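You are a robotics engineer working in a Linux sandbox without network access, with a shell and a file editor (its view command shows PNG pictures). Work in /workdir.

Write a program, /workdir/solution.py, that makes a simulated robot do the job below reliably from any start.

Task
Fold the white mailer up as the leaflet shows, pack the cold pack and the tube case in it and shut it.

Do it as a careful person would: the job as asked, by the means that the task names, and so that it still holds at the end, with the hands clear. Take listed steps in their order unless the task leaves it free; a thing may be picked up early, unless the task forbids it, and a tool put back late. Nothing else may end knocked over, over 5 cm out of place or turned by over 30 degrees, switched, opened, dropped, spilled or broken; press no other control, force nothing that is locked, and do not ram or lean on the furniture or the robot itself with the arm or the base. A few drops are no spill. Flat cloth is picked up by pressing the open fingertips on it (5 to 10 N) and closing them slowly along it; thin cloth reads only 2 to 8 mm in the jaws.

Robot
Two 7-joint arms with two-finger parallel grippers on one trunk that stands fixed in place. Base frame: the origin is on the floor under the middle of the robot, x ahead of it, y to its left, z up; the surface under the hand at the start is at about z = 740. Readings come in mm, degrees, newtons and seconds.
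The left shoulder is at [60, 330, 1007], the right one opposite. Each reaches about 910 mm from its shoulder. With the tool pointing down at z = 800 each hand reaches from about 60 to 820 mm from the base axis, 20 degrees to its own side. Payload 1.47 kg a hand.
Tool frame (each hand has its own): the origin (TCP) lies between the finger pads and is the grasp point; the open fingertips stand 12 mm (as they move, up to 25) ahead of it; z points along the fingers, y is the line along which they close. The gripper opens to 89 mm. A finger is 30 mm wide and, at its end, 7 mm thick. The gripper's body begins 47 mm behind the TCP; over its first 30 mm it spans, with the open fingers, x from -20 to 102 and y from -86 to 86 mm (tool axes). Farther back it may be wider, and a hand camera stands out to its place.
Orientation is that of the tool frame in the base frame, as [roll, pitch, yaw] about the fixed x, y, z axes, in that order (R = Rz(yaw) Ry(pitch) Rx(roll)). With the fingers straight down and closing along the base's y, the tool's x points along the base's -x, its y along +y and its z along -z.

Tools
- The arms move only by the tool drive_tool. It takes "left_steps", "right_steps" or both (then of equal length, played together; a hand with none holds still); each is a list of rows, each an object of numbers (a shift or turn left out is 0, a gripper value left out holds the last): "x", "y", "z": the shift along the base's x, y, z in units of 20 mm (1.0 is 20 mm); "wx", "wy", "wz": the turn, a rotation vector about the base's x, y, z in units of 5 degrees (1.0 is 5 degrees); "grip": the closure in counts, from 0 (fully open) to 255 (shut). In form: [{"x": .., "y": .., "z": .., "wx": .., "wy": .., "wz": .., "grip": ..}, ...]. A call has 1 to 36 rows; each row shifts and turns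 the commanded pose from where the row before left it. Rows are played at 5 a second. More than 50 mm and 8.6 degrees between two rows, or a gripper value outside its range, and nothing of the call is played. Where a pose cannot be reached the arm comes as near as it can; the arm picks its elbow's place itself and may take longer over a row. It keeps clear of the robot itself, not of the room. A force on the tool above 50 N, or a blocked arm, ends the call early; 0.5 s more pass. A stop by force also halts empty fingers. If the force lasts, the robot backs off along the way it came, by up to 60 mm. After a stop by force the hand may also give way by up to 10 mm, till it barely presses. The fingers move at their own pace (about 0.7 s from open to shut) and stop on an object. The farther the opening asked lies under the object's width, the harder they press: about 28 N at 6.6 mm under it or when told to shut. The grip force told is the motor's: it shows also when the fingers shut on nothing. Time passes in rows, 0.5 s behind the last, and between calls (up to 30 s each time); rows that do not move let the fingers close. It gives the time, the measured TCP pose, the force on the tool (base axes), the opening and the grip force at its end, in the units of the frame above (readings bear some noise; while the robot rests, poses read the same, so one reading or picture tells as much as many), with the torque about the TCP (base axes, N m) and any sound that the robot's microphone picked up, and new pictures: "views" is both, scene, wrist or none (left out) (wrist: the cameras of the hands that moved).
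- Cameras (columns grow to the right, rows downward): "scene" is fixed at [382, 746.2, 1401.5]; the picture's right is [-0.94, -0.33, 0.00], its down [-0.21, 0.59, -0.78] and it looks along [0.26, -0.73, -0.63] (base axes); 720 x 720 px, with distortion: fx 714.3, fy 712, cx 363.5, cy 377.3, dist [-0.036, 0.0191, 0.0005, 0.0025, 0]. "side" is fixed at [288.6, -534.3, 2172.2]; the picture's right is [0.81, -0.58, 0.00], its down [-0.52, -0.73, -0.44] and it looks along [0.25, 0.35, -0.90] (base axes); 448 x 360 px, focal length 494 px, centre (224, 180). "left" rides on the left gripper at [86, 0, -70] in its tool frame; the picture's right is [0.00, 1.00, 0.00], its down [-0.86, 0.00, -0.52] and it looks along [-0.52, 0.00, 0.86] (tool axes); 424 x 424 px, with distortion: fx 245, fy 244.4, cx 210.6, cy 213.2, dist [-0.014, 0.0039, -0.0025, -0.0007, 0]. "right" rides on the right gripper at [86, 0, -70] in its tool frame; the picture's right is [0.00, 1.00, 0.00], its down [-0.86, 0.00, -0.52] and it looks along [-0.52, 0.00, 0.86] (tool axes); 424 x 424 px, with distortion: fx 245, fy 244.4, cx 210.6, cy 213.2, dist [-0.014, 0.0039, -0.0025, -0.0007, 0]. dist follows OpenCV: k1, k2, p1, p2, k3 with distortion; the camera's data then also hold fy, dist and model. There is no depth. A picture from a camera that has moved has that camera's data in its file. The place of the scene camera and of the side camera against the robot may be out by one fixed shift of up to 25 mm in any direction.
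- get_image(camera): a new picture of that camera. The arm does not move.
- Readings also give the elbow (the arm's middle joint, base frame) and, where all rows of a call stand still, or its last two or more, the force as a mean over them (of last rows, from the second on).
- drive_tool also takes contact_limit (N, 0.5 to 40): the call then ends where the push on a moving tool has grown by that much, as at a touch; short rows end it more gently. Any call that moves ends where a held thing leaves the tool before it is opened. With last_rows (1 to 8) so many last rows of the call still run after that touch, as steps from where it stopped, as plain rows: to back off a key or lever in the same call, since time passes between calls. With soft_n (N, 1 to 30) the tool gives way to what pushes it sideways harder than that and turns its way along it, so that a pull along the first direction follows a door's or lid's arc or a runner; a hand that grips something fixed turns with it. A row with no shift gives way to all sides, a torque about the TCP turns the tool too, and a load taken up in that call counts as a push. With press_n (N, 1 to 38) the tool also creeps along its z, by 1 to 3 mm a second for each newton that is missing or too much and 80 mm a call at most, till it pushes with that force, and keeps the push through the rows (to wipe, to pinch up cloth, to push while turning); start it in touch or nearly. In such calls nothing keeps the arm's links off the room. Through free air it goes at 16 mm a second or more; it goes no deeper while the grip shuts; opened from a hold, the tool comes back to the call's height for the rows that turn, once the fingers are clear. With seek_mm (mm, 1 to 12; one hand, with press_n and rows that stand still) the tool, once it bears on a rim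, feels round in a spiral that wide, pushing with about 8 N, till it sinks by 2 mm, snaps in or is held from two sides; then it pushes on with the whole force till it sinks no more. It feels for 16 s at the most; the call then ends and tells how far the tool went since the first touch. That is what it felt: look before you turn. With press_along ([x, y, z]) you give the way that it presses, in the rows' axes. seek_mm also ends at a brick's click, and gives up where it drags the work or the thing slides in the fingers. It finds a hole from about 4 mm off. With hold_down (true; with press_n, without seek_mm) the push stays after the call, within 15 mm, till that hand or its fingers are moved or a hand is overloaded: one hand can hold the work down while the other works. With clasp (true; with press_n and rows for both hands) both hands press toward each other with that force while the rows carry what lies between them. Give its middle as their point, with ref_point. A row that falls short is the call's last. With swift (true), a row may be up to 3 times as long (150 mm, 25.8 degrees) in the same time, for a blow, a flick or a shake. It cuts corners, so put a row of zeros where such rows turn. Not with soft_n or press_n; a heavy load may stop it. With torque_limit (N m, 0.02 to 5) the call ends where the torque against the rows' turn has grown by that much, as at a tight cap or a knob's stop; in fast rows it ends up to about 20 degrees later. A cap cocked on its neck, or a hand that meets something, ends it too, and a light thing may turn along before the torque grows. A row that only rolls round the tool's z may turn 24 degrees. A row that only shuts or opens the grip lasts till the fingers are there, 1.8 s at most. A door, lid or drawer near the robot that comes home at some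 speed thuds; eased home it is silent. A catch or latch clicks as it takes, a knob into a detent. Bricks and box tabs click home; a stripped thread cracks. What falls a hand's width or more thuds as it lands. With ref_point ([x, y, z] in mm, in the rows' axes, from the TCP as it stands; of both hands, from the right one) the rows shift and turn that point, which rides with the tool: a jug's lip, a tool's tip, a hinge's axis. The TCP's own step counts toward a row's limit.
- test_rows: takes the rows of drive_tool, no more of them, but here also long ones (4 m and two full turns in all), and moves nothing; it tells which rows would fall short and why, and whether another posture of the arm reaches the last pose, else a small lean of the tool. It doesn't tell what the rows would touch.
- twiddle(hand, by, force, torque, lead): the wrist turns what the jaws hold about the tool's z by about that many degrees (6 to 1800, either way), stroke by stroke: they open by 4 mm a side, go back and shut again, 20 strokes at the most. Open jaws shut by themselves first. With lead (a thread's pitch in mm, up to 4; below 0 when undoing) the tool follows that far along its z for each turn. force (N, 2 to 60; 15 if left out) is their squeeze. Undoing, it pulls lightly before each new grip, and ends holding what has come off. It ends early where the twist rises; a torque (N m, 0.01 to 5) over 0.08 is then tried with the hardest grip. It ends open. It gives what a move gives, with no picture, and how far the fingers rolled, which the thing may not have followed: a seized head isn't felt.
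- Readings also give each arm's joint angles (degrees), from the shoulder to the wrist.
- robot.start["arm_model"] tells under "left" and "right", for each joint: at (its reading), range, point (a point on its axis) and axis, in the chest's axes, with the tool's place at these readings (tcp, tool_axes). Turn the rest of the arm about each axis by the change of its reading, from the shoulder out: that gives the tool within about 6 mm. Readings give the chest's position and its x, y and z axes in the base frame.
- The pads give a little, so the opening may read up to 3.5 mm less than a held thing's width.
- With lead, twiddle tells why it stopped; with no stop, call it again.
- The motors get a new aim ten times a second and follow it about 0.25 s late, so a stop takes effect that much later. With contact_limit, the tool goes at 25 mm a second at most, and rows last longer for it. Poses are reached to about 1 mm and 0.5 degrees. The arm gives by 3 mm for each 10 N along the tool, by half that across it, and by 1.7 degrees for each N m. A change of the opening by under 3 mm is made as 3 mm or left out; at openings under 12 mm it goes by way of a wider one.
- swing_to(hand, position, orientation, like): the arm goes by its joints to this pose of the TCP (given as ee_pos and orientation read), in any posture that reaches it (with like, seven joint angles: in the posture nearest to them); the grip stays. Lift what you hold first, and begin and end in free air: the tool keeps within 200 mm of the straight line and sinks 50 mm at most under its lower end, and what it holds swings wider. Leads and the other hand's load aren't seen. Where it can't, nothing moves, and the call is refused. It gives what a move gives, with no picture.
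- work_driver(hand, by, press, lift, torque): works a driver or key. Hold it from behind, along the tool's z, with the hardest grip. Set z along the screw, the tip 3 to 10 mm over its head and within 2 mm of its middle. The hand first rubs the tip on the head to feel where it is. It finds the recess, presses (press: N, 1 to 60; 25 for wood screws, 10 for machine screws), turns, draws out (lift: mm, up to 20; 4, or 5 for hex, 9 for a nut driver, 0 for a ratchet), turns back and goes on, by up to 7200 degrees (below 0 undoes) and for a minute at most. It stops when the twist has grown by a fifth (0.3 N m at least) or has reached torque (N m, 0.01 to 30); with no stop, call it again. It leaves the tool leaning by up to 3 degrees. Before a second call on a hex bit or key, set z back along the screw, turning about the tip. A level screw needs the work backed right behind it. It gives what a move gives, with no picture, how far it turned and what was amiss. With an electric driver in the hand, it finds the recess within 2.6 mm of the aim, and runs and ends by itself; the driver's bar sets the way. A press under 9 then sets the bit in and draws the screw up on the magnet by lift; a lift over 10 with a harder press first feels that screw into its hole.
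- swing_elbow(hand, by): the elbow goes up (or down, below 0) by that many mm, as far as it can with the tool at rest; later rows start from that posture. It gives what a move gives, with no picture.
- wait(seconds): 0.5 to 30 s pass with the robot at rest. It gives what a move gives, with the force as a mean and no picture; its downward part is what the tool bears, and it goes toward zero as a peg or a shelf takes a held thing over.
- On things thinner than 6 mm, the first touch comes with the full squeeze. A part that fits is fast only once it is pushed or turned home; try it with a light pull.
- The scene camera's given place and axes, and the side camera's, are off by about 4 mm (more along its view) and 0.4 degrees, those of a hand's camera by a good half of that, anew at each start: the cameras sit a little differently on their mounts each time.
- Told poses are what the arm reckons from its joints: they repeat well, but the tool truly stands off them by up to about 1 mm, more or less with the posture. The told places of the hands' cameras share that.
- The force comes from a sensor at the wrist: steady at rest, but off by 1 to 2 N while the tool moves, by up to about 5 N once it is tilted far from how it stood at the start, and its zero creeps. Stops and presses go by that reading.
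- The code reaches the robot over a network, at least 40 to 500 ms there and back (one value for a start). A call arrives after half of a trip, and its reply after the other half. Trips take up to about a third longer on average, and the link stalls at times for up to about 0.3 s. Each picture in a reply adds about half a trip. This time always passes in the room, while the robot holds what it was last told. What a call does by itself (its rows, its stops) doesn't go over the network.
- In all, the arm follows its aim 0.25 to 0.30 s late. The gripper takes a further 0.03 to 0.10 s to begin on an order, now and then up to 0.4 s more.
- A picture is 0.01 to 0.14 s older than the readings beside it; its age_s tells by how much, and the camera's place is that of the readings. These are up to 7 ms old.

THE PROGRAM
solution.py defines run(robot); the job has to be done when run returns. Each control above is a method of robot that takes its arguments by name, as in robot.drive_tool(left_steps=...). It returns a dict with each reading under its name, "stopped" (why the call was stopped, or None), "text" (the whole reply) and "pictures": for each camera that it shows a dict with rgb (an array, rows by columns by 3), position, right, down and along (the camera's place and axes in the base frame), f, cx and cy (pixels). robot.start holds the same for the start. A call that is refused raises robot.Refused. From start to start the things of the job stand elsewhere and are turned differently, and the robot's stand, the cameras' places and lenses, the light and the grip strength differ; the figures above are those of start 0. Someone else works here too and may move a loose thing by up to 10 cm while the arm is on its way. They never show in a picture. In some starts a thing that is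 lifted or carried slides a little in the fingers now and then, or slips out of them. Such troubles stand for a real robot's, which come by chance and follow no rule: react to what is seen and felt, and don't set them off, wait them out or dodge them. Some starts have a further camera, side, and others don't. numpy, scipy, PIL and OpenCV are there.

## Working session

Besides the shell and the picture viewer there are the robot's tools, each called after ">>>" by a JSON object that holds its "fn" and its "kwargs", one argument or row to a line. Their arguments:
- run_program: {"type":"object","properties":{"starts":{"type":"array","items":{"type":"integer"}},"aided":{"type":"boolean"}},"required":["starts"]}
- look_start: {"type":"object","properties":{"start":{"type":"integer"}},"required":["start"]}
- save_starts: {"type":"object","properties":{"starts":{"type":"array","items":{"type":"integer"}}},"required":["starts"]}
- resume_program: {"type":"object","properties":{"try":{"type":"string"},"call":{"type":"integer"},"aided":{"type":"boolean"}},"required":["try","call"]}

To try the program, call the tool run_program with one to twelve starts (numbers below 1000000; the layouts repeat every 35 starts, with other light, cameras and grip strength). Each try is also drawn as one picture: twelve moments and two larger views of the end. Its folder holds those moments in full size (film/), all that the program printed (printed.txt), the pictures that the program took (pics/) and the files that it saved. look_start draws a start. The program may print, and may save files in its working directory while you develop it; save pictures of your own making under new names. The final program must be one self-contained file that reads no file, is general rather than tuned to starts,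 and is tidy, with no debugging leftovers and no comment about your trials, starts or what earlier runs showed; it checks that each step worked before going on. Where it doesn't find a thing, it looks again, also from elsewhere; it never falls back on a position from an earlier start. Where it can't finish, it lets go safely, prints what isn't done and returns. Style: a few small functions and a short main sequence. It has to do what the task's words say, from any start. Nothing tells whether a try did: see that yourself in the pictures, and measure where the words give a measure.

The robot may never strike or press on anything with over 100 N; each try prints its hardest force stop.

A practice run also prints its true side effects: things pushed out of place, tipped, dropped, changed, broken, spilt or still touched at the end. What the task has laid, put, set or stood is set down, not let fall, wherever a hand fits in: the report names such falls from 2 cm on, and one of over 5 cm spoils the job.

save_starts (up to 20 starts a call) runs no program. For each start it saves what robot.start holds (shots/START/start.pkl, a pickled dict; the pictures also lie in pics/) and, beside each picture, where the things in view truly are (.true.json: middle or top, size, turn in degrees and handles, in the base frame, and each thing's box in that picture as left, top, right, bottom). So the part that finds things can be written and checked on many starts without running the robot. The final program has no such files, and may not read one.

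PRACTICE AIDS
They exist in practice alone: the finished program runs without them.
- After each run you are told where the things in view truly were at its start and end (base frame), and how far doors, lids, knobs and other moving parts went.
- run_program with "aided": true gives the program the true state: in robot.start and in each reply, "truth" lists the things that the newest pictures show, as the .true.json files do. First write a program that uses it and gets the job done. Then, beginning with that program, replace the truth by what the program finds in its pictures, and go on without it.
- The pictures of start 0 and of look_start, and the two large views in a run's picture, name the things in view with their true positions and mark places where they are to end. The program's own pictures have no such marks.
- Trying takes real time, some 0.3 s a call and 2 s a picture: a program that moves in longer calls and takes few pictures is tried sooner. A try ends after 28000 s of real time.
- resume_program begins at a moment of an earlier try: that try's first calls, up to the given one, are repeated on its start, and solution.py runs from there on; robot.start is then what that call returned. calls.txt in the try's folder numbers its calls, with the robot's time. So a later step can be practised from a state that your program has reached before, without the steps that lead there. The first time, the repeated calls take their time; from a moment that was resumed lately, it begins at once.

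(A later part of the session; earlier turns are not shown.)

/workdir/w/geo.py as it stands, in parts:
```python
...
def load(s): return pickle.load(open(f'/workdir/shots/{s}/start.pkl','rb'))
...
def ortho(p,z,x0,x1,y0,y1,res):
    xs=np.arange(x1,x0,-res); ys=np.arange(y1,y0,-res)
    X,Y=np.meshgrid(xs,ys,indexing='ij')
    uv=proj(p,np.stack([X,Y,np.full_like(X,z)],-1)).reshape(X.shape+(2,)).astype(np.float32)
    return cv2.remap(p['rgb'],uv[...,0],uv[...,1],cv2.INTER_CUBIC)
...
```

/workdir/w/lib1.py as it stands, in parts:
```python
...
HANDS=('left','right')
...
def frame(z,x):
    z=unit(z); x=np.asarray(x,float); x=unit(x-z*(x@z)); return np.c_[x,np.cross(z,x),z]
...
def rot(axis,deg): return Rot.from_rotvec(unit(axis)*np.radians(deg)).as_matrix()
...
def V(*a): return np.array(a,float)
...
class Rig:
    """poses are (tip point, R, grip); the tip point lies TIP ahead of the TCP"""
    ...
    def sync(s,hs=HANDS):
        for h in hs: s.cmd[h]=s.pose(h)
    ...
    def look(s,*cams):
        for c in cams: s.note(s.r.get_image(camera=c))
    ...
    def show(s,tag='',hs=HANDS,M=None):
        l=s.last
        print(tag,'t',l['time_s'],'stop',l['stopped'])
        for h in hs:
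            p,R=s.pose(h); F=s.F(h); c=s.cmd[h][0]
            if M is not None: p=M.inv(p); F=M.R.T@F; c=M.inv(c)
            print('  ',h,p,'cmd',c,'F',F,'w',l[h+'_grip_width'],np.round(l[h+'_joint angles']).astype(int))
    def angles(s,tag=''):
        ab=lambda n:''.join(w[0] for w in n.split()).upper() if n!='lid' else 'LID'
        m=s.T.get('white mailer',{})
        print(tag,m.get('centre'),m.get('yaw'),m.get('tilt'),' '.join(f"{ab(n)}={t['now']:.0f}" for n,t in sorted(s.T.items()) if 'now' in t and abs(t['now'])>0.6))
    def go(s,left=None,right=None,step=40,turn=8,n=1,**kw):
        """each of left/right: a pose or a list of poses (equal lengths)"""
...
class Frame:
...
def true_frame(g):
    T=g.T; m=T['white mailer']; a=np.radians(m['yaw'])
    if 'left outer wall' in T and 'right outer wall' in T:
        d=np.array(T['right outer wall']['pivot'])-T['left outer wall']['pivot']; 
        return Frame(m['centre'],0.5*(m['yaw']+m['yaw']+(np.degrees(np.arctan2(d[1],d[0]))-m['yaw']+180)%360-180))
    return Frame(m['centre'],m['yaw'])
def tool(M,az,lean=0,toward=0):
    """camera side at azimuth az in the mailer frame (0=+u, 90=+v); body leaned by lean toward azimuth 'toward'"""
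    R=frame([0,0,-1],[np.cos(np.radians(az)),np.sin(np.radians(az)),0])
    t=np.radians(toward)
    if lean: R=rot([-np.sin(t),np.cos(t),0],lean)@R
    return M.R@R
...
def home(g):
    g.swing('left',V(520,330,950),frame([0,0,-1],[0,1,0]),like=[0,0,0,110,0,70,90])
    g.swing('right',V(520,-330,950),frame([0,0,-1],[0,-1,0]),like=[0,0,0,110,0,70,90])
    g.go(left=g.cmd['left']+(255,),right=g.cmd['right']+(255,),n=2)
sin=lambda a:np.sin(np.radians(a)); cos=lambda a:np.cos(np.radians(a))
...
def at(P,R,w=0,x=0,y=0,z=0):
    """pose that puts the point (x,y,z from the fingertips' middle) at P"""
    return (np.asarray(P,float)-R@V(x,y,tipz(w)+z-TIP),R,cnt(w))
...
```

>>> {"fn": "run_program", "kwargs": {
  "starts": [3],
  "aided": true
}}

```text
start 3: the program ran to its end; ended at 113 s after 63 calls; force stops 0; side effects: mailer is still touched; picture: runs/014_start3/film.png
truly, at the start (base frame, mm): white mailer middle [531.0, 42.0, 741.0], turned -79.0 degrees; cold pack middle [663.0, 307.0, 748.0], turned -65.0 degrees; white mailer inside top [535.0, 43.0, 743.0], turned -79.0 degrees; tube case middle [711.0, -303.0, 751.0], turned -125.0 degrees
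truly, at the end (base frame, mm): white mailer middle [534.0, 43.0, 741.0], turned -79.0 degrees; cold pack middle [663.0, 307.0, 748.0], turned -65.0 degrees; white mailer inside top [538.0, 44.0, 743.0], turned -79.0 degrees; tube case middle [711.0, -303.0, 751.0], turned -125.0 degrees; white mailer right inner wall middle [572.0, -147.0, 744.0], turned to -0.2 degrees (shut 90.0, open 0.0); white mailer left outer wall middle [509.0, 166.0, 742.0], turned to 0.0 degrees (shut 90.0, open 0.0); white mailer right wall top middle [565.0, -114.0, 742.0], turned to 3.9 degrees (shut 90.0, open 0.0); white mailer back wall middle [618.0, 60.0, 741.0], turned to 0.0 degrees (shut 90.0, open 0.0); white mailer front wall middle [450.0, 26.0, 742.0], turned to 0.1 degrees (shut 90.0, open 0.0); white mailer left back ear middle [594.0, 171.0, 742.0], turned to 0.0 degrees (shut 90.0, open 0.0); white mailer right outer wall middle [558.0, -80.0, 742.0], turned to 0.1 degrees (shut 90.0, open 0.0); white mailer left front ear middle [429.0, 138.0, 742.0], turned to 0.0 degrees (shut 90.0, open 0.0); white mailer left wall top middle [502.0, 200.0, 742.0], turned to -0.0 degrees (shut 90.0, open 0.0); white mailer right back ear middle [639.0, -52.0, 742.0], turned to 0.0 degrees (shut 90.0, open 0.0); white mailer left inner wall middle [495.0, 233.0, 742.0], turned to -0.0 degrees (shut 90.0, open 0.0); white mailer right front ear middle [474.0, -85.0, 742.0], turned to -0.0 degrees (shut 90.0, open 0.0)
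truly, parts that move: white mailer left inner wall turns from 90 (shut) to 0 (open) degrees: 0 at the start, 0 to 0 on the way, -0 at the end; white mailer left wall top turns from 90 (shut) to 0 (open) degrees: 0 at the start, 0 to 0 on the way, -0 at the end; white mailer left outer wall turns from 90 (shut) to 0 (open) degrees: -0 at the start, -0 to -0 on the way, 0 at the end; white mailer left back ear turns from 90 (shut) to 0 (open) degrees: 0 at the start, 0 to 0 on the way, 0 at the end; white mailer left front ear turns from 90 (shut) to 0 (open) degrees: -0 at the start, -0 to -0 on the way, 0 at the end; white mailer left lid wing turns from 90 (shut) to 0 (open) degrees: 0 at the start, 0 to 0 on the way, 0 at the end; white mailer back wall turns from 90 (shut) to 0 (open) degrees: -0 at the start, -0 to -0 on the way, 0 at the end; white mailer lid turns from 90 (shut) to 0 (open) degrees: -0 at the start, -0 to -0 on the way, -0 at the end
xface              z0 0.9 | [224.4   0.3   1.2] [ 9.6  0.4 -0.1] | [215.2   0.2  37. ] [5.2 0.1 1.1]
xface tilt10       z0 0.5 | [224.3   0.3   0.4] [9.6 0.2 0. ] | [214.9   0.7  36.2] [5.6 0.  1.3]
xface tilt25       z0 -0.5 | [223.9   0.   -0.2] [9.4 0.  0. ] | [214.5   0.   36. ] [ 5.  -0.4  1.1]
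xface in5          z0 0.8 | [223.9   0.7   0.8] [11.2 -0.9  0.4] | [214.    0.6  36.8] [ 5.7 -1.   1.4]
diag               z0 0.6 | [222.6   0.4   1.1] [ 7.6 -0.1  0.2] | [213.5   0.2  37. ] [ 3.9 -0.   0.6]
diag70             z0 0.9 | [222.4   1.1   1.1] [ 7.3 -0.3  0.4] | [213.4   0.8  37.3] [3.7 0.4 0.7]
back tilt15        z0 0.6 | [222.8   0.1   1.5] [8.2 0.8 0.5] | [213.9   0.   37.2] [ 4.4 -0.   1. ]
back tilt15 out10  z0 2.6 | [222.2  -0.    3.1] [ 7.5 -0.5  0.1] | [213.4   0.1  39. ] [ 4.1 -0.7  0.9]
back tilt35        z0 0.5 | [222.8   0.4   0.9] [ 8.1 -0.7  0.5] | [213.7   0.3  37.3] [ 4.  -0.3  0.8]
pad                z0 1.6 | [222.8   1.2   2.3] [9.7 0.9 0. ] | [213.5   0.7  37.9] [5.2 0.1 1.1]
pad tilt10         z0 1.3 | [222.9   0.    1.6] [ 8.  -0.9  0.2] | [213.5   0.7  38. ] [ 4.6 -0.8  0.9]
 [534.0, 43.0, 741.0] -79.0 0 RWT=4
```

```bash
cd /workdir; ls; echo ------; cat w/lib1.py
```

```text
pics
runs
shots
solution.py
start0
w
------
import numpy as np, cv2
from scipy.spatial.transform import Rotation as Rot
np.set_printoptions(precision=1, suppress=True, linewidth=200)
HANDS=('left','right')
def unit(v):
    v=np.asarray(v,float); return v/np.linalg.norm(v)
def frame(z,x):
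    z=unit(z); x=np.asarray(x,float); x=unit(x-z*(x@z)); return np.c_[x,np.cross(z,x),z]
DOWN=frame([0,0,-1],[-1,0,0])
def rot(axis,deg): return Rot.from_rotvec(unit(axis)*np.radians(deg)).as_matrix()
def rvec(R): return np.degrees(Rot.from_matrix(R).as_rotvec())
def V(*a): return np.array(a,float)
TIP=24.0
class Rig:
    """poses are (tip point, R, grip); the tip point lies TIP ahead of the TCP"""
    def __init__(s,robot):
        s.r=robot; s.last=robot.start; s.cmd={}; s.T={}
        s.sync(); s.note()
    def pose(s,h):
        R=Rot.from_euler('xyz',s.last[h+'_orientation'],degrees=True).as_matrix()
        return np.array(s.last[h+'_ee_pos'],float)+R[:,2]*TIP,R
    def sync(s,hs=HANDS):
        for h in hs: s.cmd[h]=s.pose(h)
    def note(s,l=None):
        for t in (l or s.last).get('truth',[]) or []: s.T[t['name'].replace('white mailer ','')]=t
    def look(s,*cams):
        for c in cams: s.note(s.r.get_image(camera=c))
    def F(s,h): return np.array(s.last[h+'_ft_force'])
    def show(s,tag='',hs=HANDS,M=None):
        l=s.last
        print(tag,'t',l['time_s'],'stop',l['stopped'])
        for h in hs:
            p,R=s.pose(h); F=s.F(h); c=s.cmd[h][0]
            if M is not None: p=M.inv(p); F=M.R.T@F; c=M.inv(c)
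            print('  ',h,p,'cmd',c,'F',F,'w',l[h+'_grip_width'],np.round(l[h+'_joint angles']).astype(int))
    def angles(s,tag=''):
        ab=lambda n:''.join(w[0] for w in n.split()).upper() if n!='lid' else 'LID'
        m=s.T.get('white mailer',{})
        print(tag,m.get('centre'),m.get('yaw'),m.get('tilt'),' '.join(f"{ab(n)}={t['now']:.0f}" for n,t in sorted(s.T.items()) if 'now' in t and abs(t['now'])>0.6))
    def go(s,left=None,right=None,step=40,turn=8,n=1,**kw):
        """each of left/right: a pose or a list of poses (equal lengths)"""
        W={h:(t if isinstance(t,list) else [t]) for h,t in(('left',left),('right',right)) if t is not None}
        K=max(map(len,W.values())); cur={h:s.cmd[h] for h in W}; P={h:[] for h in W}
        for k in range(K):
            D={}; m=n
            for h,w in W.items():
                t=w[min(k,len(w)-1)]; p,R=cur[h]
                dp=np.asarray(t[0],float)-p; dw=rvec(t[1]@R.T); D[h]=(dp,dw,t[2] if len(t)>2 else None)
                m=max(m,int(np.ceil(max(np.linalg.norm(dp)/step,np.linalg.norm(dw)/turn)-1e-6)))
            for h,(dp,dw,g) in D.items():
                p,R=cur[h]
                for i in range(1,m+1): P[h].append((p+dp*i/m,Rot.from_rotvec(np.radians(dw*i/m)).as_matrix()@R,g))
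                cur[h]=P[h][-1][:2]
        N=len(next(iter(P.values())))
        for a in range(0,N,36):
            args={}
            for h in P:
                rows=[]; p,R=s.cmd[h]
                for q,Q,g in P[h][a:a+36]:
                    d=(q-Q[:,2]*TIP)-(p-R[:,2]*TIP)
                    row=dict(zip(('x','y','z','wx','wy','wz'),map(float,np.r_[d/20,rvec(Q@R.T)/5])))
                    if g is not None: row['grip']=int(g)
                    rows.append(row); p,R=q,Q
                args[h+'_steps']=rows; s.cmd[h]=(p,R)
            s.last=s.r.drive_tool(**args,**kw); s.note()
            short=[l for l in s.last['text'].split('\n') if 'reach' in l or 'sound' in l or 'heard' in l or 'click' in l]
            if short: print('!!',short)
            if s.last['stopped'] and 'as much as was asked' not in s.last['stopped']: print('STOP',s.last['stopped'])
            if s.last['stopped'] or any('reach' in l for l in short):
                s.sync(P); break
        return s.last
    def swing(s,h,p,R,like=None):
        kw={} if like is None else dict(like=[float(x) for x in like])
        s.last=s.r.swing_to(hand=h,position=[float(x) for x in np.asarray(p)-R[:,2]*TIP],orientation=[float(x) for x in Rot.from_matrix(R).as_euler('xyz',degrees=True)],**kw)
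        s.cmd[h]=(np.asarray(p,float),R)
class Frame:
    def __init__(s,c,yaw):
        s.c=V(c[0],c[1],740); s.yaw=yaw; s.R=rot([0,0,1],yaw)
    def __call__(s,u,v,z): return s.c+s.R@V(u,v,z)
    def inv(s,p): return s.R.T@(p-s.c)
    def d(s,*a): return s.R@V(*a)
def true_frame(g):
    T=g.T; m=T['white mailer']; a=np.radians(m['yaw'])
    if 'left outer wall' in T and 'right outer wall' in T:
        d=np.array(T['right outer wall']['pivot'])-T['left outer wall']['pivot']; 
        return Frame(m['centre'],0.5*(m['yaw']+m['yaw']+(np.degrees(np.arctan2(d[1],d[0]))-m['yaw']+180)%360-180))
    return Frame(m['centre'],m['yaw'])
def tool(M,az,lean=0,toward=0):
    """camera side at azimuth az in the mailer frame (0=+u, 90=+v); body leaned by lean toward azimuth 'toward'"""
    R=frame([0,0,-1],[np.cos(np.radians(az)),np.sin(np.radians(az)),0])
    t=np.radians(toward)
    if lean: R=rot([-np.sin(t),np.cos(t),0],lean)@R
    return M.R@R
def rv(a,t):
    K=np.array([[0,-a[2],a[1]],[a[2],0,-a[0]],[-a[1],a[0],0]]); return np.eye(3)+np.sin(t)*K+(1-np.cos(t))*K@K
def home(g):
    g.swing('left',V(520,330,950),frame([0,0,-1],[0,1,0]),like=[0,0,0,110,0,70,90])
    g.swing('right',V(520,-330,950),frame([0,0,-1],[0,-1,0]),like=[0,0,0,110,0,70,90])
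    g.go(left=g.cmd['left']+(255,),right=g.cmd['right']+(255,),n=2)
sin=lambda a:np.sin(np.radians(a)); cos=lambda a:np.cos(np.radians(a))
def hold(g,h,p,R,force=15):
    g.go(**{h:(p,R)})
    g.go(**{h:(p-V(0,0,25),R)},step=3,contact_limit=2)
    g.go(**{h:g.cmd[h]},n=5,press_n=force,hold_down=True,press_along=[0,0,-1])

def tipz(w): return 23.6-54.3+np.sqrt(55**2-(w/2-8.9)**2)
def cnt(w): return int(round(255*(1-w/88.8)))
def at(P,R,w=0,x=0,y=0,z=0):
    """pose that puts the point (x,y,z from the fingertips' middle) at P"""
    return (np.asarray(P,float)-R@V(x,y,tipz(w)+z-TIP),R,cnt(w))
def where(g,h,w=0,x=0,y=0,z=0,cmd=False):
    p,R=g.cmd[h] if cmd else g.pose(h); return p+R@V(x,y,tipz(w)+z-TIP)
```

```bash
cd /workdir; ls w runs start0 start0/pics; cat w/geo.py; cat w/kin.py; cat w/mont.py; cat w/summ.py; sed -n '/^def run/,$p' solution.py
```

```text
runs:
003_start0
004_start4
005_start3
006_start3
007_start3
008_start3
009_start3
010_start3
011_start15
011_start3
011_start7
012_start15
012_start3
012_start7
013_start3
014_start3

start0:
pics

start0/pics:
000_left.json
000_left.png
000_right.json
000_right.png
000_scene.json
000_scene.png
000_side.json
000_side.png

w:
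a.png
geo.py
grip.py
kin.py
lib0.py
lib1.py
m.png
mont.py
ortho1.py
summ.py
import numpy as np, cv2, pickle, json, glob
def load(s): return pickle.load(open(f'/workdir/shots/{s}/start.pkl','rb'))
def truth(s):
    T={}
    for f in glob.glob(f'/workdir/shots/{s}/pics/*.true.json'):
        for t in json.load(open(f))['things']: T[t['name']]=t
    return T
def K(p): return np.array([[p['f'],0,p['cx']],[0,p.get('fy',p['f']),p['cy']],[0,0,1.]])
def D(p): return np.array(p.get('dist',np.zeros(5)),float)
def Rm(p): return np.array([p['right'],p['down'],p['along']],float)
def proj(p,X):
    X=np.asarray(X,float).reshape(-1,3)
    c=(X-np.array(p['position']))@Rm(p).T
    x=c[:,0]/c[:,2]; y=c[:,1]/c[:,2]; k1,k2,p1,p2,k3=D(p); r=x*x+y*y
    g=1+k1*r+k2*r*r+k3*r**3
    xd=x*g+2*p1*x*y+p2*(r+2*x*x); yd=y*g+p1*(r+2*y*y)+2*p2*x*y
    return np.stack([p['f']*xd+p['cx'],p.get('fy',p['f'])*yd+p['cy']],1)
def ray(p,uv):
    n=cv2.undistortPoints(np.asarray(uv,float).reshape(-1,1,2),K(p),D(p)).reshape(-1,2)
    return np.c_[n,np.ones(len(n))]@Rm(p)
def onplane(p,uv,z):
    r=ray(p,uv); o=np.array(p['position']); return o+r*((z-o[2])/r[:,2])[:,None]
def ortho(p,z,x0,x1,y0,y1,res):
    xs=np.arange(x1,x0,-res); ys=np.arange(y1,y0,-res)
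    X,Y=np.meshgrid(xs,ys,indexing='ij')
    uv=proj(p,np.stack([X,Y,np.full_like(X,z)],-1)).reshape(X.shape+(2,)).astype(np.float32)
    return cv2.remap(p['rgb'],uv[...,0],uv[...,1],cv2.INTER_CUBIC)
def loadpic(path):
    from PIL import Image
    p=json.load(open(path[:-4]+'.json')); p['rgb']=np.array(Image.open(path).convert('RGB')); return p
import numpy as np, pickle
from scipy.spatial.transform import Rotation as Rot
M=pickle.load(open('/workdir/shots/0/start.pkl','rb'))['arm_model']
def rv(a,t):
    K=np.array([[0,-a[2],a[1]],[a[2],0,-a[0]],[-a[1],a[0],0]]); return np.eye(3)+np.sin(t)*K+(1-np.cos(t))*K@K
def fk(h,q,full=False):
    m=M[h]; R=np.eye(3); t=np.zeros(3); P=[];A=[];Rs=[]
    for a,p,q0,qi in zip(m['axis'],m['point'],m['at'],q):
        a=np.array(a)/np.linalg.norm(a); p=np.array(p)
        P.append(R@p+t+[0,0,1007]);A.append(R@a)
        Q=rv(a,np.radians(qi-q0)); t=t+R@(p-Q@p); R=R@Q
    tcp=R@m['tcp']+t+[0,0,1007]; Rt=R@np.array(m['tool_axes']).T
    return (tcp,Rt,np.array(P),np.array(A)) if full else (tcp,Rt)
def ik(h,p,R,q0,qpref=None,it=80):
    q=np.array(q0,float); lo,hi=np.array(M[h]['range']).T
    for i in range(it):
        t,Rt,P,A=fk(h,q,True)
        e=np.r_[(p-t)/200,Rot.from_matrix(R@Rt.T).as_rotvec()]
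        J=np.vstack([np.cross(A,t-P).T/200,A.T])
        Ji=J.T@np.linalg.inv(J@J.T+1e-3*np.eye(6))
        d=Ji@e
        if qpref is not None and i<it-20:
            w=np.array([0,0,1,0,0,0,0.]); d+=(np.eye(7)-Ji@J)@(w*np.radians(qpref-q))*0.5
        d*=min(1,0.3/np.abs(d).max()) if np.abs(d).max()>0 else 1
        q=np.clip(q+np.degrees(d),lo+2,hi-2)
    t,Rt=fk(h,q)
    return q,np.linalg.norm(t-p),np.degrees(np.linalg.norm(Rot.from_matrix(R@Rt.T).as_rotvec()))
if __name__=='__main__':
    np.set_printoptions(precision=1,suppress=True)
    print(fk('left',[26.4, 16.0, -2.0, 99.6, 0.6, 64.4, -65.4]))
    for h in('left','right'):
        t,Rt,P,A=fk(h,np.zeros(7),True); print(t,Rt,P,A,sep='\n')
import sys
from PIL import Image, ImageDraw
def mont(files,out='/workdir/w/m.png',size=None,cols=4):
    ims=[Image.open(f).convert('RGB') for f in files]
    if size: ims=[i.resize((size,int(size*i.height/i.width)),Image.LANCZOS) for i in ims]
    w=max(i.width for i in ims); h=max(i.height for i in ims); cols=min(cols,len(ims))
    W=Image.new('RGB',(w*cols,h*((len(ims)+cols-1)//cols)))
    for k,i in enumerate(ims):
        ImageDraw.Draw(i).text((3,3),files[k].split('/')[-1],fill=(255,255,0)); W.paste(i,(w*(k%cols),h*(k//cols)))
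    W.save(out)
if __name__=='__main__':
    mont(sys.argv[3:],size=int(sys.argv[1]),cols=int(sys.argv[2]))
import pickle, json, glob
for s in range(35):
    d=pickle.load(open(f'shots/{s}/start.pkl','rb'))
    T={}
    for f in glob.glob(f'shots/{s}/pics/*.true.json'):
        for t in json.load(open(f))['things']: T[t['name']]=t
    m=T['white mailer']
    print(s, list(d['pictures']), 'M',m['centre'],m['size'],m['yaw'],'| C',T['cold pack']['centre'],T['cold pack']['size'],T['cold pack']['yaw'],'| T',T['tube case']['centre'],T['tube case']['size'],T['tube case']['yaw'], d['left_ee_pos'],d['right_ee_pos'], d['chest position'])
    if s==0: print(list(T))
    extra=[n for n in T if not n.startswith('white mailer') and n not in('cold pack','tube case')]
    if extra: print(extra)
def run(robot):
    g=Rig(robot); M=true_frame(g); home(g)
    RL=tool(M,180,35,180)
    U,W=M.d(1,0,0),M.d(0,1,0)
    var={ 'xface':(tool(M,0),0), 'xface tilt10':(rot(U,10)@tool(M,0),0), 'xface tilt25':(rot(U,25)@tool(M,0),0),'xface in5':(rot(W,-5)@tool(M,0),0),
     'diag':(tool(M,45),0),'diag70':(tool(M,70),0),'back tilt15':(rot(U,15)@tool(M,90),0),'back tilt15 out10':(rot(W,10)@rot(U,15)@tool(M,90),0),'back tilt35':(rot(U,35)@tool(M,90),0),
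     'pad':(rot(W,4)@tool(M,90),40),'pad tilt10':(rot(W,4)@rot(U,10)@tool(M,90),40)}
    g.go(left=(M(-40,0,100),RL),right=(M(240,0,60),tool(M,0))); hold(g,'left',M(-40,0,18),RL,20)
    for name,(R,w) in var.items():
        if w: pts=[V(x,y,0) for x in(-15,15) for y in np.sign(R[:,1]@U)*V(w/2,w/2+7)]
        else: pts=[V(x,y,0) for x in(-15,15) for y in(-7,7)]
        Q=np.array([R@p for p in pts]); low=Q[:,2].min(); near=[i for i in range(4) if Q[i,2]<low+2.5]
        lead=min(near,key=lambda i:(round(Q[i]@U,1),Q[i,2])); loc=pts[lead]
        same=[pts[i] for i in near if abs((Q[i]-Q[lead])@U)<0.1 and abs(Q[i,2]-Q[lead,2])<0.1]; loc=np.mean(same,0)
        P=lambda u,z: at(M(u,0,z),R,w,*loc)
        g.go(right=[P(232,25),P(232,5)])
        g.go(right=P(232,-5),step=2,contact_limit=2)
        z0=M.inv(where(g,'right',w,*loc,cmd=True))[2]; out=f'{name:18s} z0 {z0:.1f}'
        for c in (0.5,):
            g.go(right=[P(232,z0+c),P(222,z0+c),P(215,z0+c)],step=5); out+=f" | {M.inv(where(g,'right',w,*loc))} {M.R.T@g.F('right')}"
            g.go(right=[P(214,z0+18),P(210,z0+36)],step=9); out+=f" | {M.inv(where(g,'right',w,*loc))} {M.R.T@g.F('right')}"
            g.go(right=P(232,36),step=20)
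        print(out)
    g.look('right'); g.angles()
```

View /workdir/start0/pics/000_scene.png

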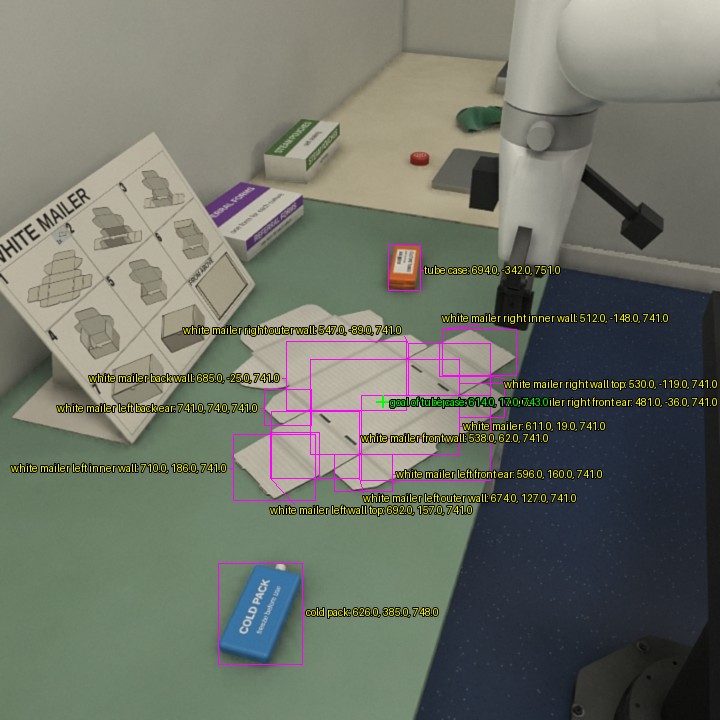

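```bash
cd /workdir; cat w/lib1.py > solution.py; cat >> solution.py <<'EOF'

def run(robot):
    g=Rig(robot); M=true_frame(g); home(g); W=88.8
    for name,(u,v),az,N in (('floor',(0,0),90,6),('outer',(-125,0),180,6),('outer12',(-125,0),180,12)):
        R=tool(M,az); p=M(u,v,3)
        g.go(left=[at(p+V(0,0,60),R,W),at(p+V(0,0,12),R,W)])
        g.go(left=at(p-V(0,0,10),R,W),step=3,contact_limit=2)
        g.go(left=g.cmd['left'],n=4,press_n=N,press_along=[0,0,-1]); g.show(name,['left'],M)
        p0,R0=g.cmd['left']; c=M(0,0,0)
        g.go(left=[(c+rot([0,0,1],a)@(p0-c),rot([0,0,1],a)@R0) for a in range(5,31,5)],press_n=N,press_along=[0,0,-1]); g.show(name,['left'],M); print(g.last['left_moment'])
        p0,R0=g.cmd['left']; g.go(left=(p0+V(0,0,80),R0),views='wrist'); g.sync(); g.angles(name); M=Frame(g.T['white mailer']['centre'],g.T['white mailer']['yaw'])
EOF
```

```text
(no output)
```

>>> {"fn": "run_program", "kwargs": {
  "starts": [3],
  "aided": true
}}

```text
start 3: the program ran to its end; ended at 39 s after 18 calls; force stops 0; side effects: none; picture: runs/015_start3/film.png
truly, at the start (base frame, mm): white mailer middle [531.0, 42.0, 741.0], turned -79.0 degrees; cold pack middle [663.0, 307.0, 748.0], turned -65.0 degrees; white mailer inside top [535.0, 43.0, 743.0], turned -79.0 degrees; tube case middle [711.0, -303.0, 751.0], turned -125.0 degrees
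truly, at the end (base frame, mm): white mailer middle [510.0, 24.0, 742.0], turned -45.0 degrees; cold pack middle [654.0, 319.0, 748.0], turned -72.0 degrees; white mailer inside top [513.0, 27.0, 743.0], turned -45.0 degrees; tube case middle [711.0, -303.0, 751.0], turned -125.0 degrees; white mailer left outer wall middle [422.0, 112.0, 742.0], turned to -0.0 degrees (shut 90.0, open 0.0); white mailer left wall top middle [397.0, 137.0, 742.0], turned to 0.5 degrees (shut 90.0, open 0.0); white mailer left front ear middle [370.0, 45.0, 742.0], turned to -0.2 degrees (shut 90.0, open 0.0); white mailer left inner wall middle [373.0, 161.0, 742.0], turned to -0.0 degrees (shut 90.0, open 0.0); white mailer left back ear middle [489.0, 164.0, 742.0], turned to 0.1 degrees (shut 90.0, open 0.0); white mailer front wall middle [450.0, -36.0, 742.0], turned to 0.1 degrees (shut 90.0, open 0.0); white mailer back wall middle [571.0, 84.0, 742.0], turned to 0.0 degrees (shut 90.0, open 0.0); white mailer left lid wing middle [556.0, 218.0, 742.0], turned to 0.0 degrees (shut 90.0, open 0.0); white mailer lid middle [630.0, 143.0, 742.0], turned to 0.0 degrees (shut 90.0, open 0.0); white mailer right front ear middle [531.0, -116.0, 742.0], turned to 0.0 degrees (shut 90.0, open 0.0); white mailer right outer wall middle [598.0, -65.0, 742.0], turned to 0.0 degrees (shut 90.0, open 0.0); white mailer right back ear middle [650.0, 3.0, 742.0], turned to 0.0 degrees (shut 90.0, open 0.0)
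truly, parts that move: white mailer left inner wall turns from 90 (shut) to 0 (open) degrees: 0 at the start, 0 to 0 on the way, -0 at the end; white mailer left wall top turns from 90 (shut) to 0 (open) degrees: 0 at the start, 0 to 0.5 on the way, 0.5 at the end; white mailer left outer wall turns from 90 (shut) to 0 (open) degrees: -0 at the start, -0 to -0 on the way, -0 at the end; white mailer left back ear turns from 90 (shut) to 0 (open) degrees: 0 at the start, 0 to 0.1 on the way, 0.1 at the end; white mailer left front ear turns from 90 (shut) to 0 (open) degrees: -0 at the start, -0.2 to -0 on the way, -0.2 at the end; white mailer left lid wing turns from 90 (shut) to 0 (open) degrees: 0 at the start, 0 to 0 on the way, 0 at the end; white mailer back wall turns from 90 (shut) to 0 (open) degrees: -0 at the start, -0 to -0 on the way, 0 at the end; white mailer lid turns from 90 (shut) to 0 (open) degrees: -0 at the start, -0 to -0 on the way, 0 at the end
floor t 14.9 stop None
   left [ 0.8  0.3 -9.2] cmd [-0.2 -0.4 -8.7] F [-0.9 -1.7  6.7] w 89.1 [ 18  34  14 108 -12  39  51]
floor t 17.1 stop None
   left [ 1.2  1.3 -9.1] cmd [ 0.1 -0.4 -8.7] F [-0.   0.4  5.9] w 89.1 [ 24  34   8 109  -7  38  77]
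[0.05, 0.08, -0.14]
floor [528.0, 40.0, 741.0] -77.0 0 
outer t 25.6 stop None
   left [-124.2    1.5   -9.2] cmd [-124.2    1.    -8.7] F [-1.7 -1.   6.1] w 89.1 [ 24  22  -3 128   3  30 122]
outer t 27.7 stop None
   left [-107.7  -58.7   -9.2] cmd [-108.1  -61.2   -8.7] F [-0.4  2.8  6.5] w 89.1 [ 36  17  -8 137   5  26 156]
[0.19, -0.1, -0.03]
outer [519.0, 35.0, 742.0] -62.0 0 
outer12 t 34.8 stop None
   left [-124.1    0.7   -9.4] cmd [-124.7    0.1   -8.9] F [-2.6 -2.4 11. ] w 89.1 [ 33  18  -8 135   6  28 139]
outer12 t 37.0 stop None
   left [-105.1  -57.8   -9.8] cmd [-108.1  -62.2   -8.9] F [-0.7  4.  11.7] w 89.8 [ 46  16 -13 139   7  25 176]
[0.41, -0.19, -0.19]
outer12 [510.0, 24.0, 742.0] -45.0 0
```

```bash
cd /workdir; cat w/ortho1.py; python3 - <<'EOF'
import sys; sys.path.insert(0,'w')
from geo import *
from PIL import Image
d=load(3); ims=[]
for c in ('scene','left','right'):
    o=ortho(d['pictures'][c],740,150,950,-500,500,2.0).copy()
    for x in range(200,950,100): cv2.line(o,(0,int((950-x)/2)),(10,int((950-x)/2)),(255,0,0)); cv2.putText(o,str(x),(12,int((950-x)/2)+4),0,0.35,(255,255,0))
    ims.append(o)
Image.fromarray(np.hstack(ims)).save('w/m.png')
EOF
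```

```text
from geo import *
from PIL import Image
import glob
# mailer frame: u along the long side (to the mailer's right), v to the back
def mframe(T):
    a=np.radians(T['white mailer']['yaw']); return np.array(T['white mailer']['centre']), np.array([np.cos(a),np.sin(a),0]), np.array([-np.sin(a),np.cos(a),0])
acc={}
for s in range(35):
    T=truth(s); c,u,v=mframe(T)
    for n,t in T.items():
        if 'mailer ' in n:
            for k in('centre','pivot','handles','top'):
                if k in t:
                    q=np.array(t[k]).reshape(-1,3)[0]-c
                    acc.setdefault((n,k),[]).append([q@u,q@v,q[2]])
for k in sorted(acc): print(k,len(acc[k]),np.round(np.mean(acc[k],0),1))
def mo(p,c,u,v,z,res=0.4):
    us=np.arange(-240,240,res); vs=np.arange(300,-140,-res)
    V,U=np.meshgrid(vs,us,indexing='ij')
    X=c+U[...,None]*u+V[...,None]*v; X[...,2]=z
    uv=proj(p,X).reshape(U.shape+(2,)).astype(np.float32)
    return cv2.remap(p['rgb'],uv[...,0],uv[...,1],cv2.INTER_CUBIC)
T=truth(3); c,u,v=mframe(T)
o=mo(load(3)['pictures']['scene'],c,u,v,743).copy()
for x in range(-240,241,20):
    cv2.line(o,(int((x+240)/.4),0),(int((x+240)/.4),1100),(255,255,0) if x%100==0 else (150,150,255),1); cv2.putText(o,str(x),(int((x+240)/.4),12),0,0.4,(255,0,0))
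for y in range(-140,301,20):
    cv2.line(o,(0,int((300-y)/.4)),(1200,int((300-y)/.4)),(255,255,0) if y%100==0 else (150,150,255),1); cv2.putText(o,str(y),(0,int((300-y)/.4)),0,0.4,(255,0,0))
Image.fromarray(o).save('a.png')
a=Image.open('../runs/004_start4/pics/004_left.png').rotate(180).crop((160,50,424,400)).resize((660,875),Image.LANCZOS)
b=Image.open('../runs/004_start4/pics/006_left.png').rotate(180).crop((160,50,424,400)).resize((660,875),Image.LANCZOS)
c=Image.open('../runs/004_start4/pics/010_right.png').rotate(180).crop((160,50,424,400)).resize((660,875),Image.LANCZOS)
W=Image.new('RGB',(1980,875)); W.paste(a,(0,0));W.paste(b,(660,0));W.paste(c,(1320,0)); W.save('m.png')
```

View /workdir/w/m.png

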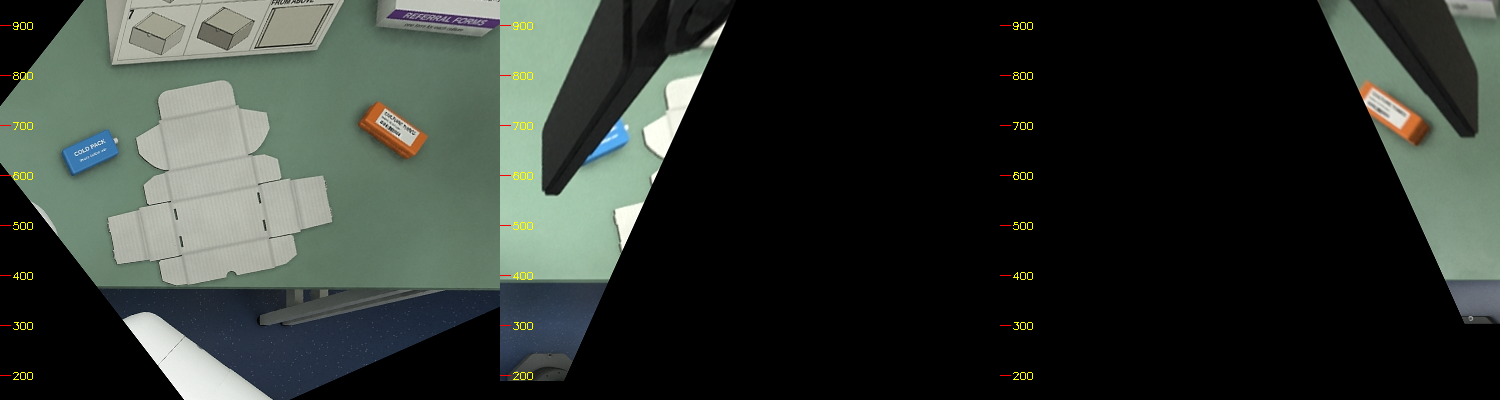

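```bash
cd /workdir; cat >> w/lib1.py <<'EOF'
Z=V(0,0,1)
def wrap(a): return (a+180)%360-180
def hand(side,lean=0,fwd=0,az=0):
    """tool down, camera at world azimuth az (0 = ahead, + = own side), body leaned outward by lean and ahead by fwd"""
    return rot([0,1,0],fwd)@rot([1,0,0],-side*lean)@frame([0,0,-1],[cos(az),side*sin(az),0])
SIDE={'left':1,'right':-1}
def mailer(g,*cams):
    g.look(*cams); return true_frame(g)
def stroke(g,M,goal,turn,r=100):
    c=M(0,0,3); goal=V(goal[0],goal[1],743)
    def P(h,f,z=0):
        Q=rot(Z,turn*(f-0.5)); return (c+(goal-c)*f+Q@V(0,SIDE[h]*r,z),Q@hand(SIDE[h],10))
    g.go(**{h:[P(h,0,70),P(h,0,12)] for h in HANDS})
    g.go(**{h:P(h,0,4) for h in HANDS})
    g.go(**{h:g.cmd[h] for h in HANDS},n=5,press_n=7,press_along=[0,0,-1])
    n=max(2,int(abs(turn)/8)+1)
    g.go(**{h:[P(h,i/n,4) for i in range(1,n+1)] for h in HANDS},step=20,press_n=7,press_along=[0,0,-1]); g.show('stroke',M=M)
    g.go(**{h:P(h,1,110) for h in HANDS},views='wrist'); g.sync()
EOF
cat w/lib1.py > solution.py; cat >> solution.py <<'EOF'

def run(robot):
    g=Rig(robot); M=true_frame(g); home(g)
    for k in range(3):
        d=wrap(90-M.yaw)
        if abs(d)<1.5: break
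        stroke(g,M,(530,0),np.clip(d,-90,90)); g.angles(); M=Frame(g.T['white mailer']['centre'],g.T['white mailer']['yaw'])
    g.go(**{h:(V(530,SIDE[h]*150,900),hand(SIDE[h],15)) for h in HANDS},views='both')
EOF
```

```text
(no output)
```

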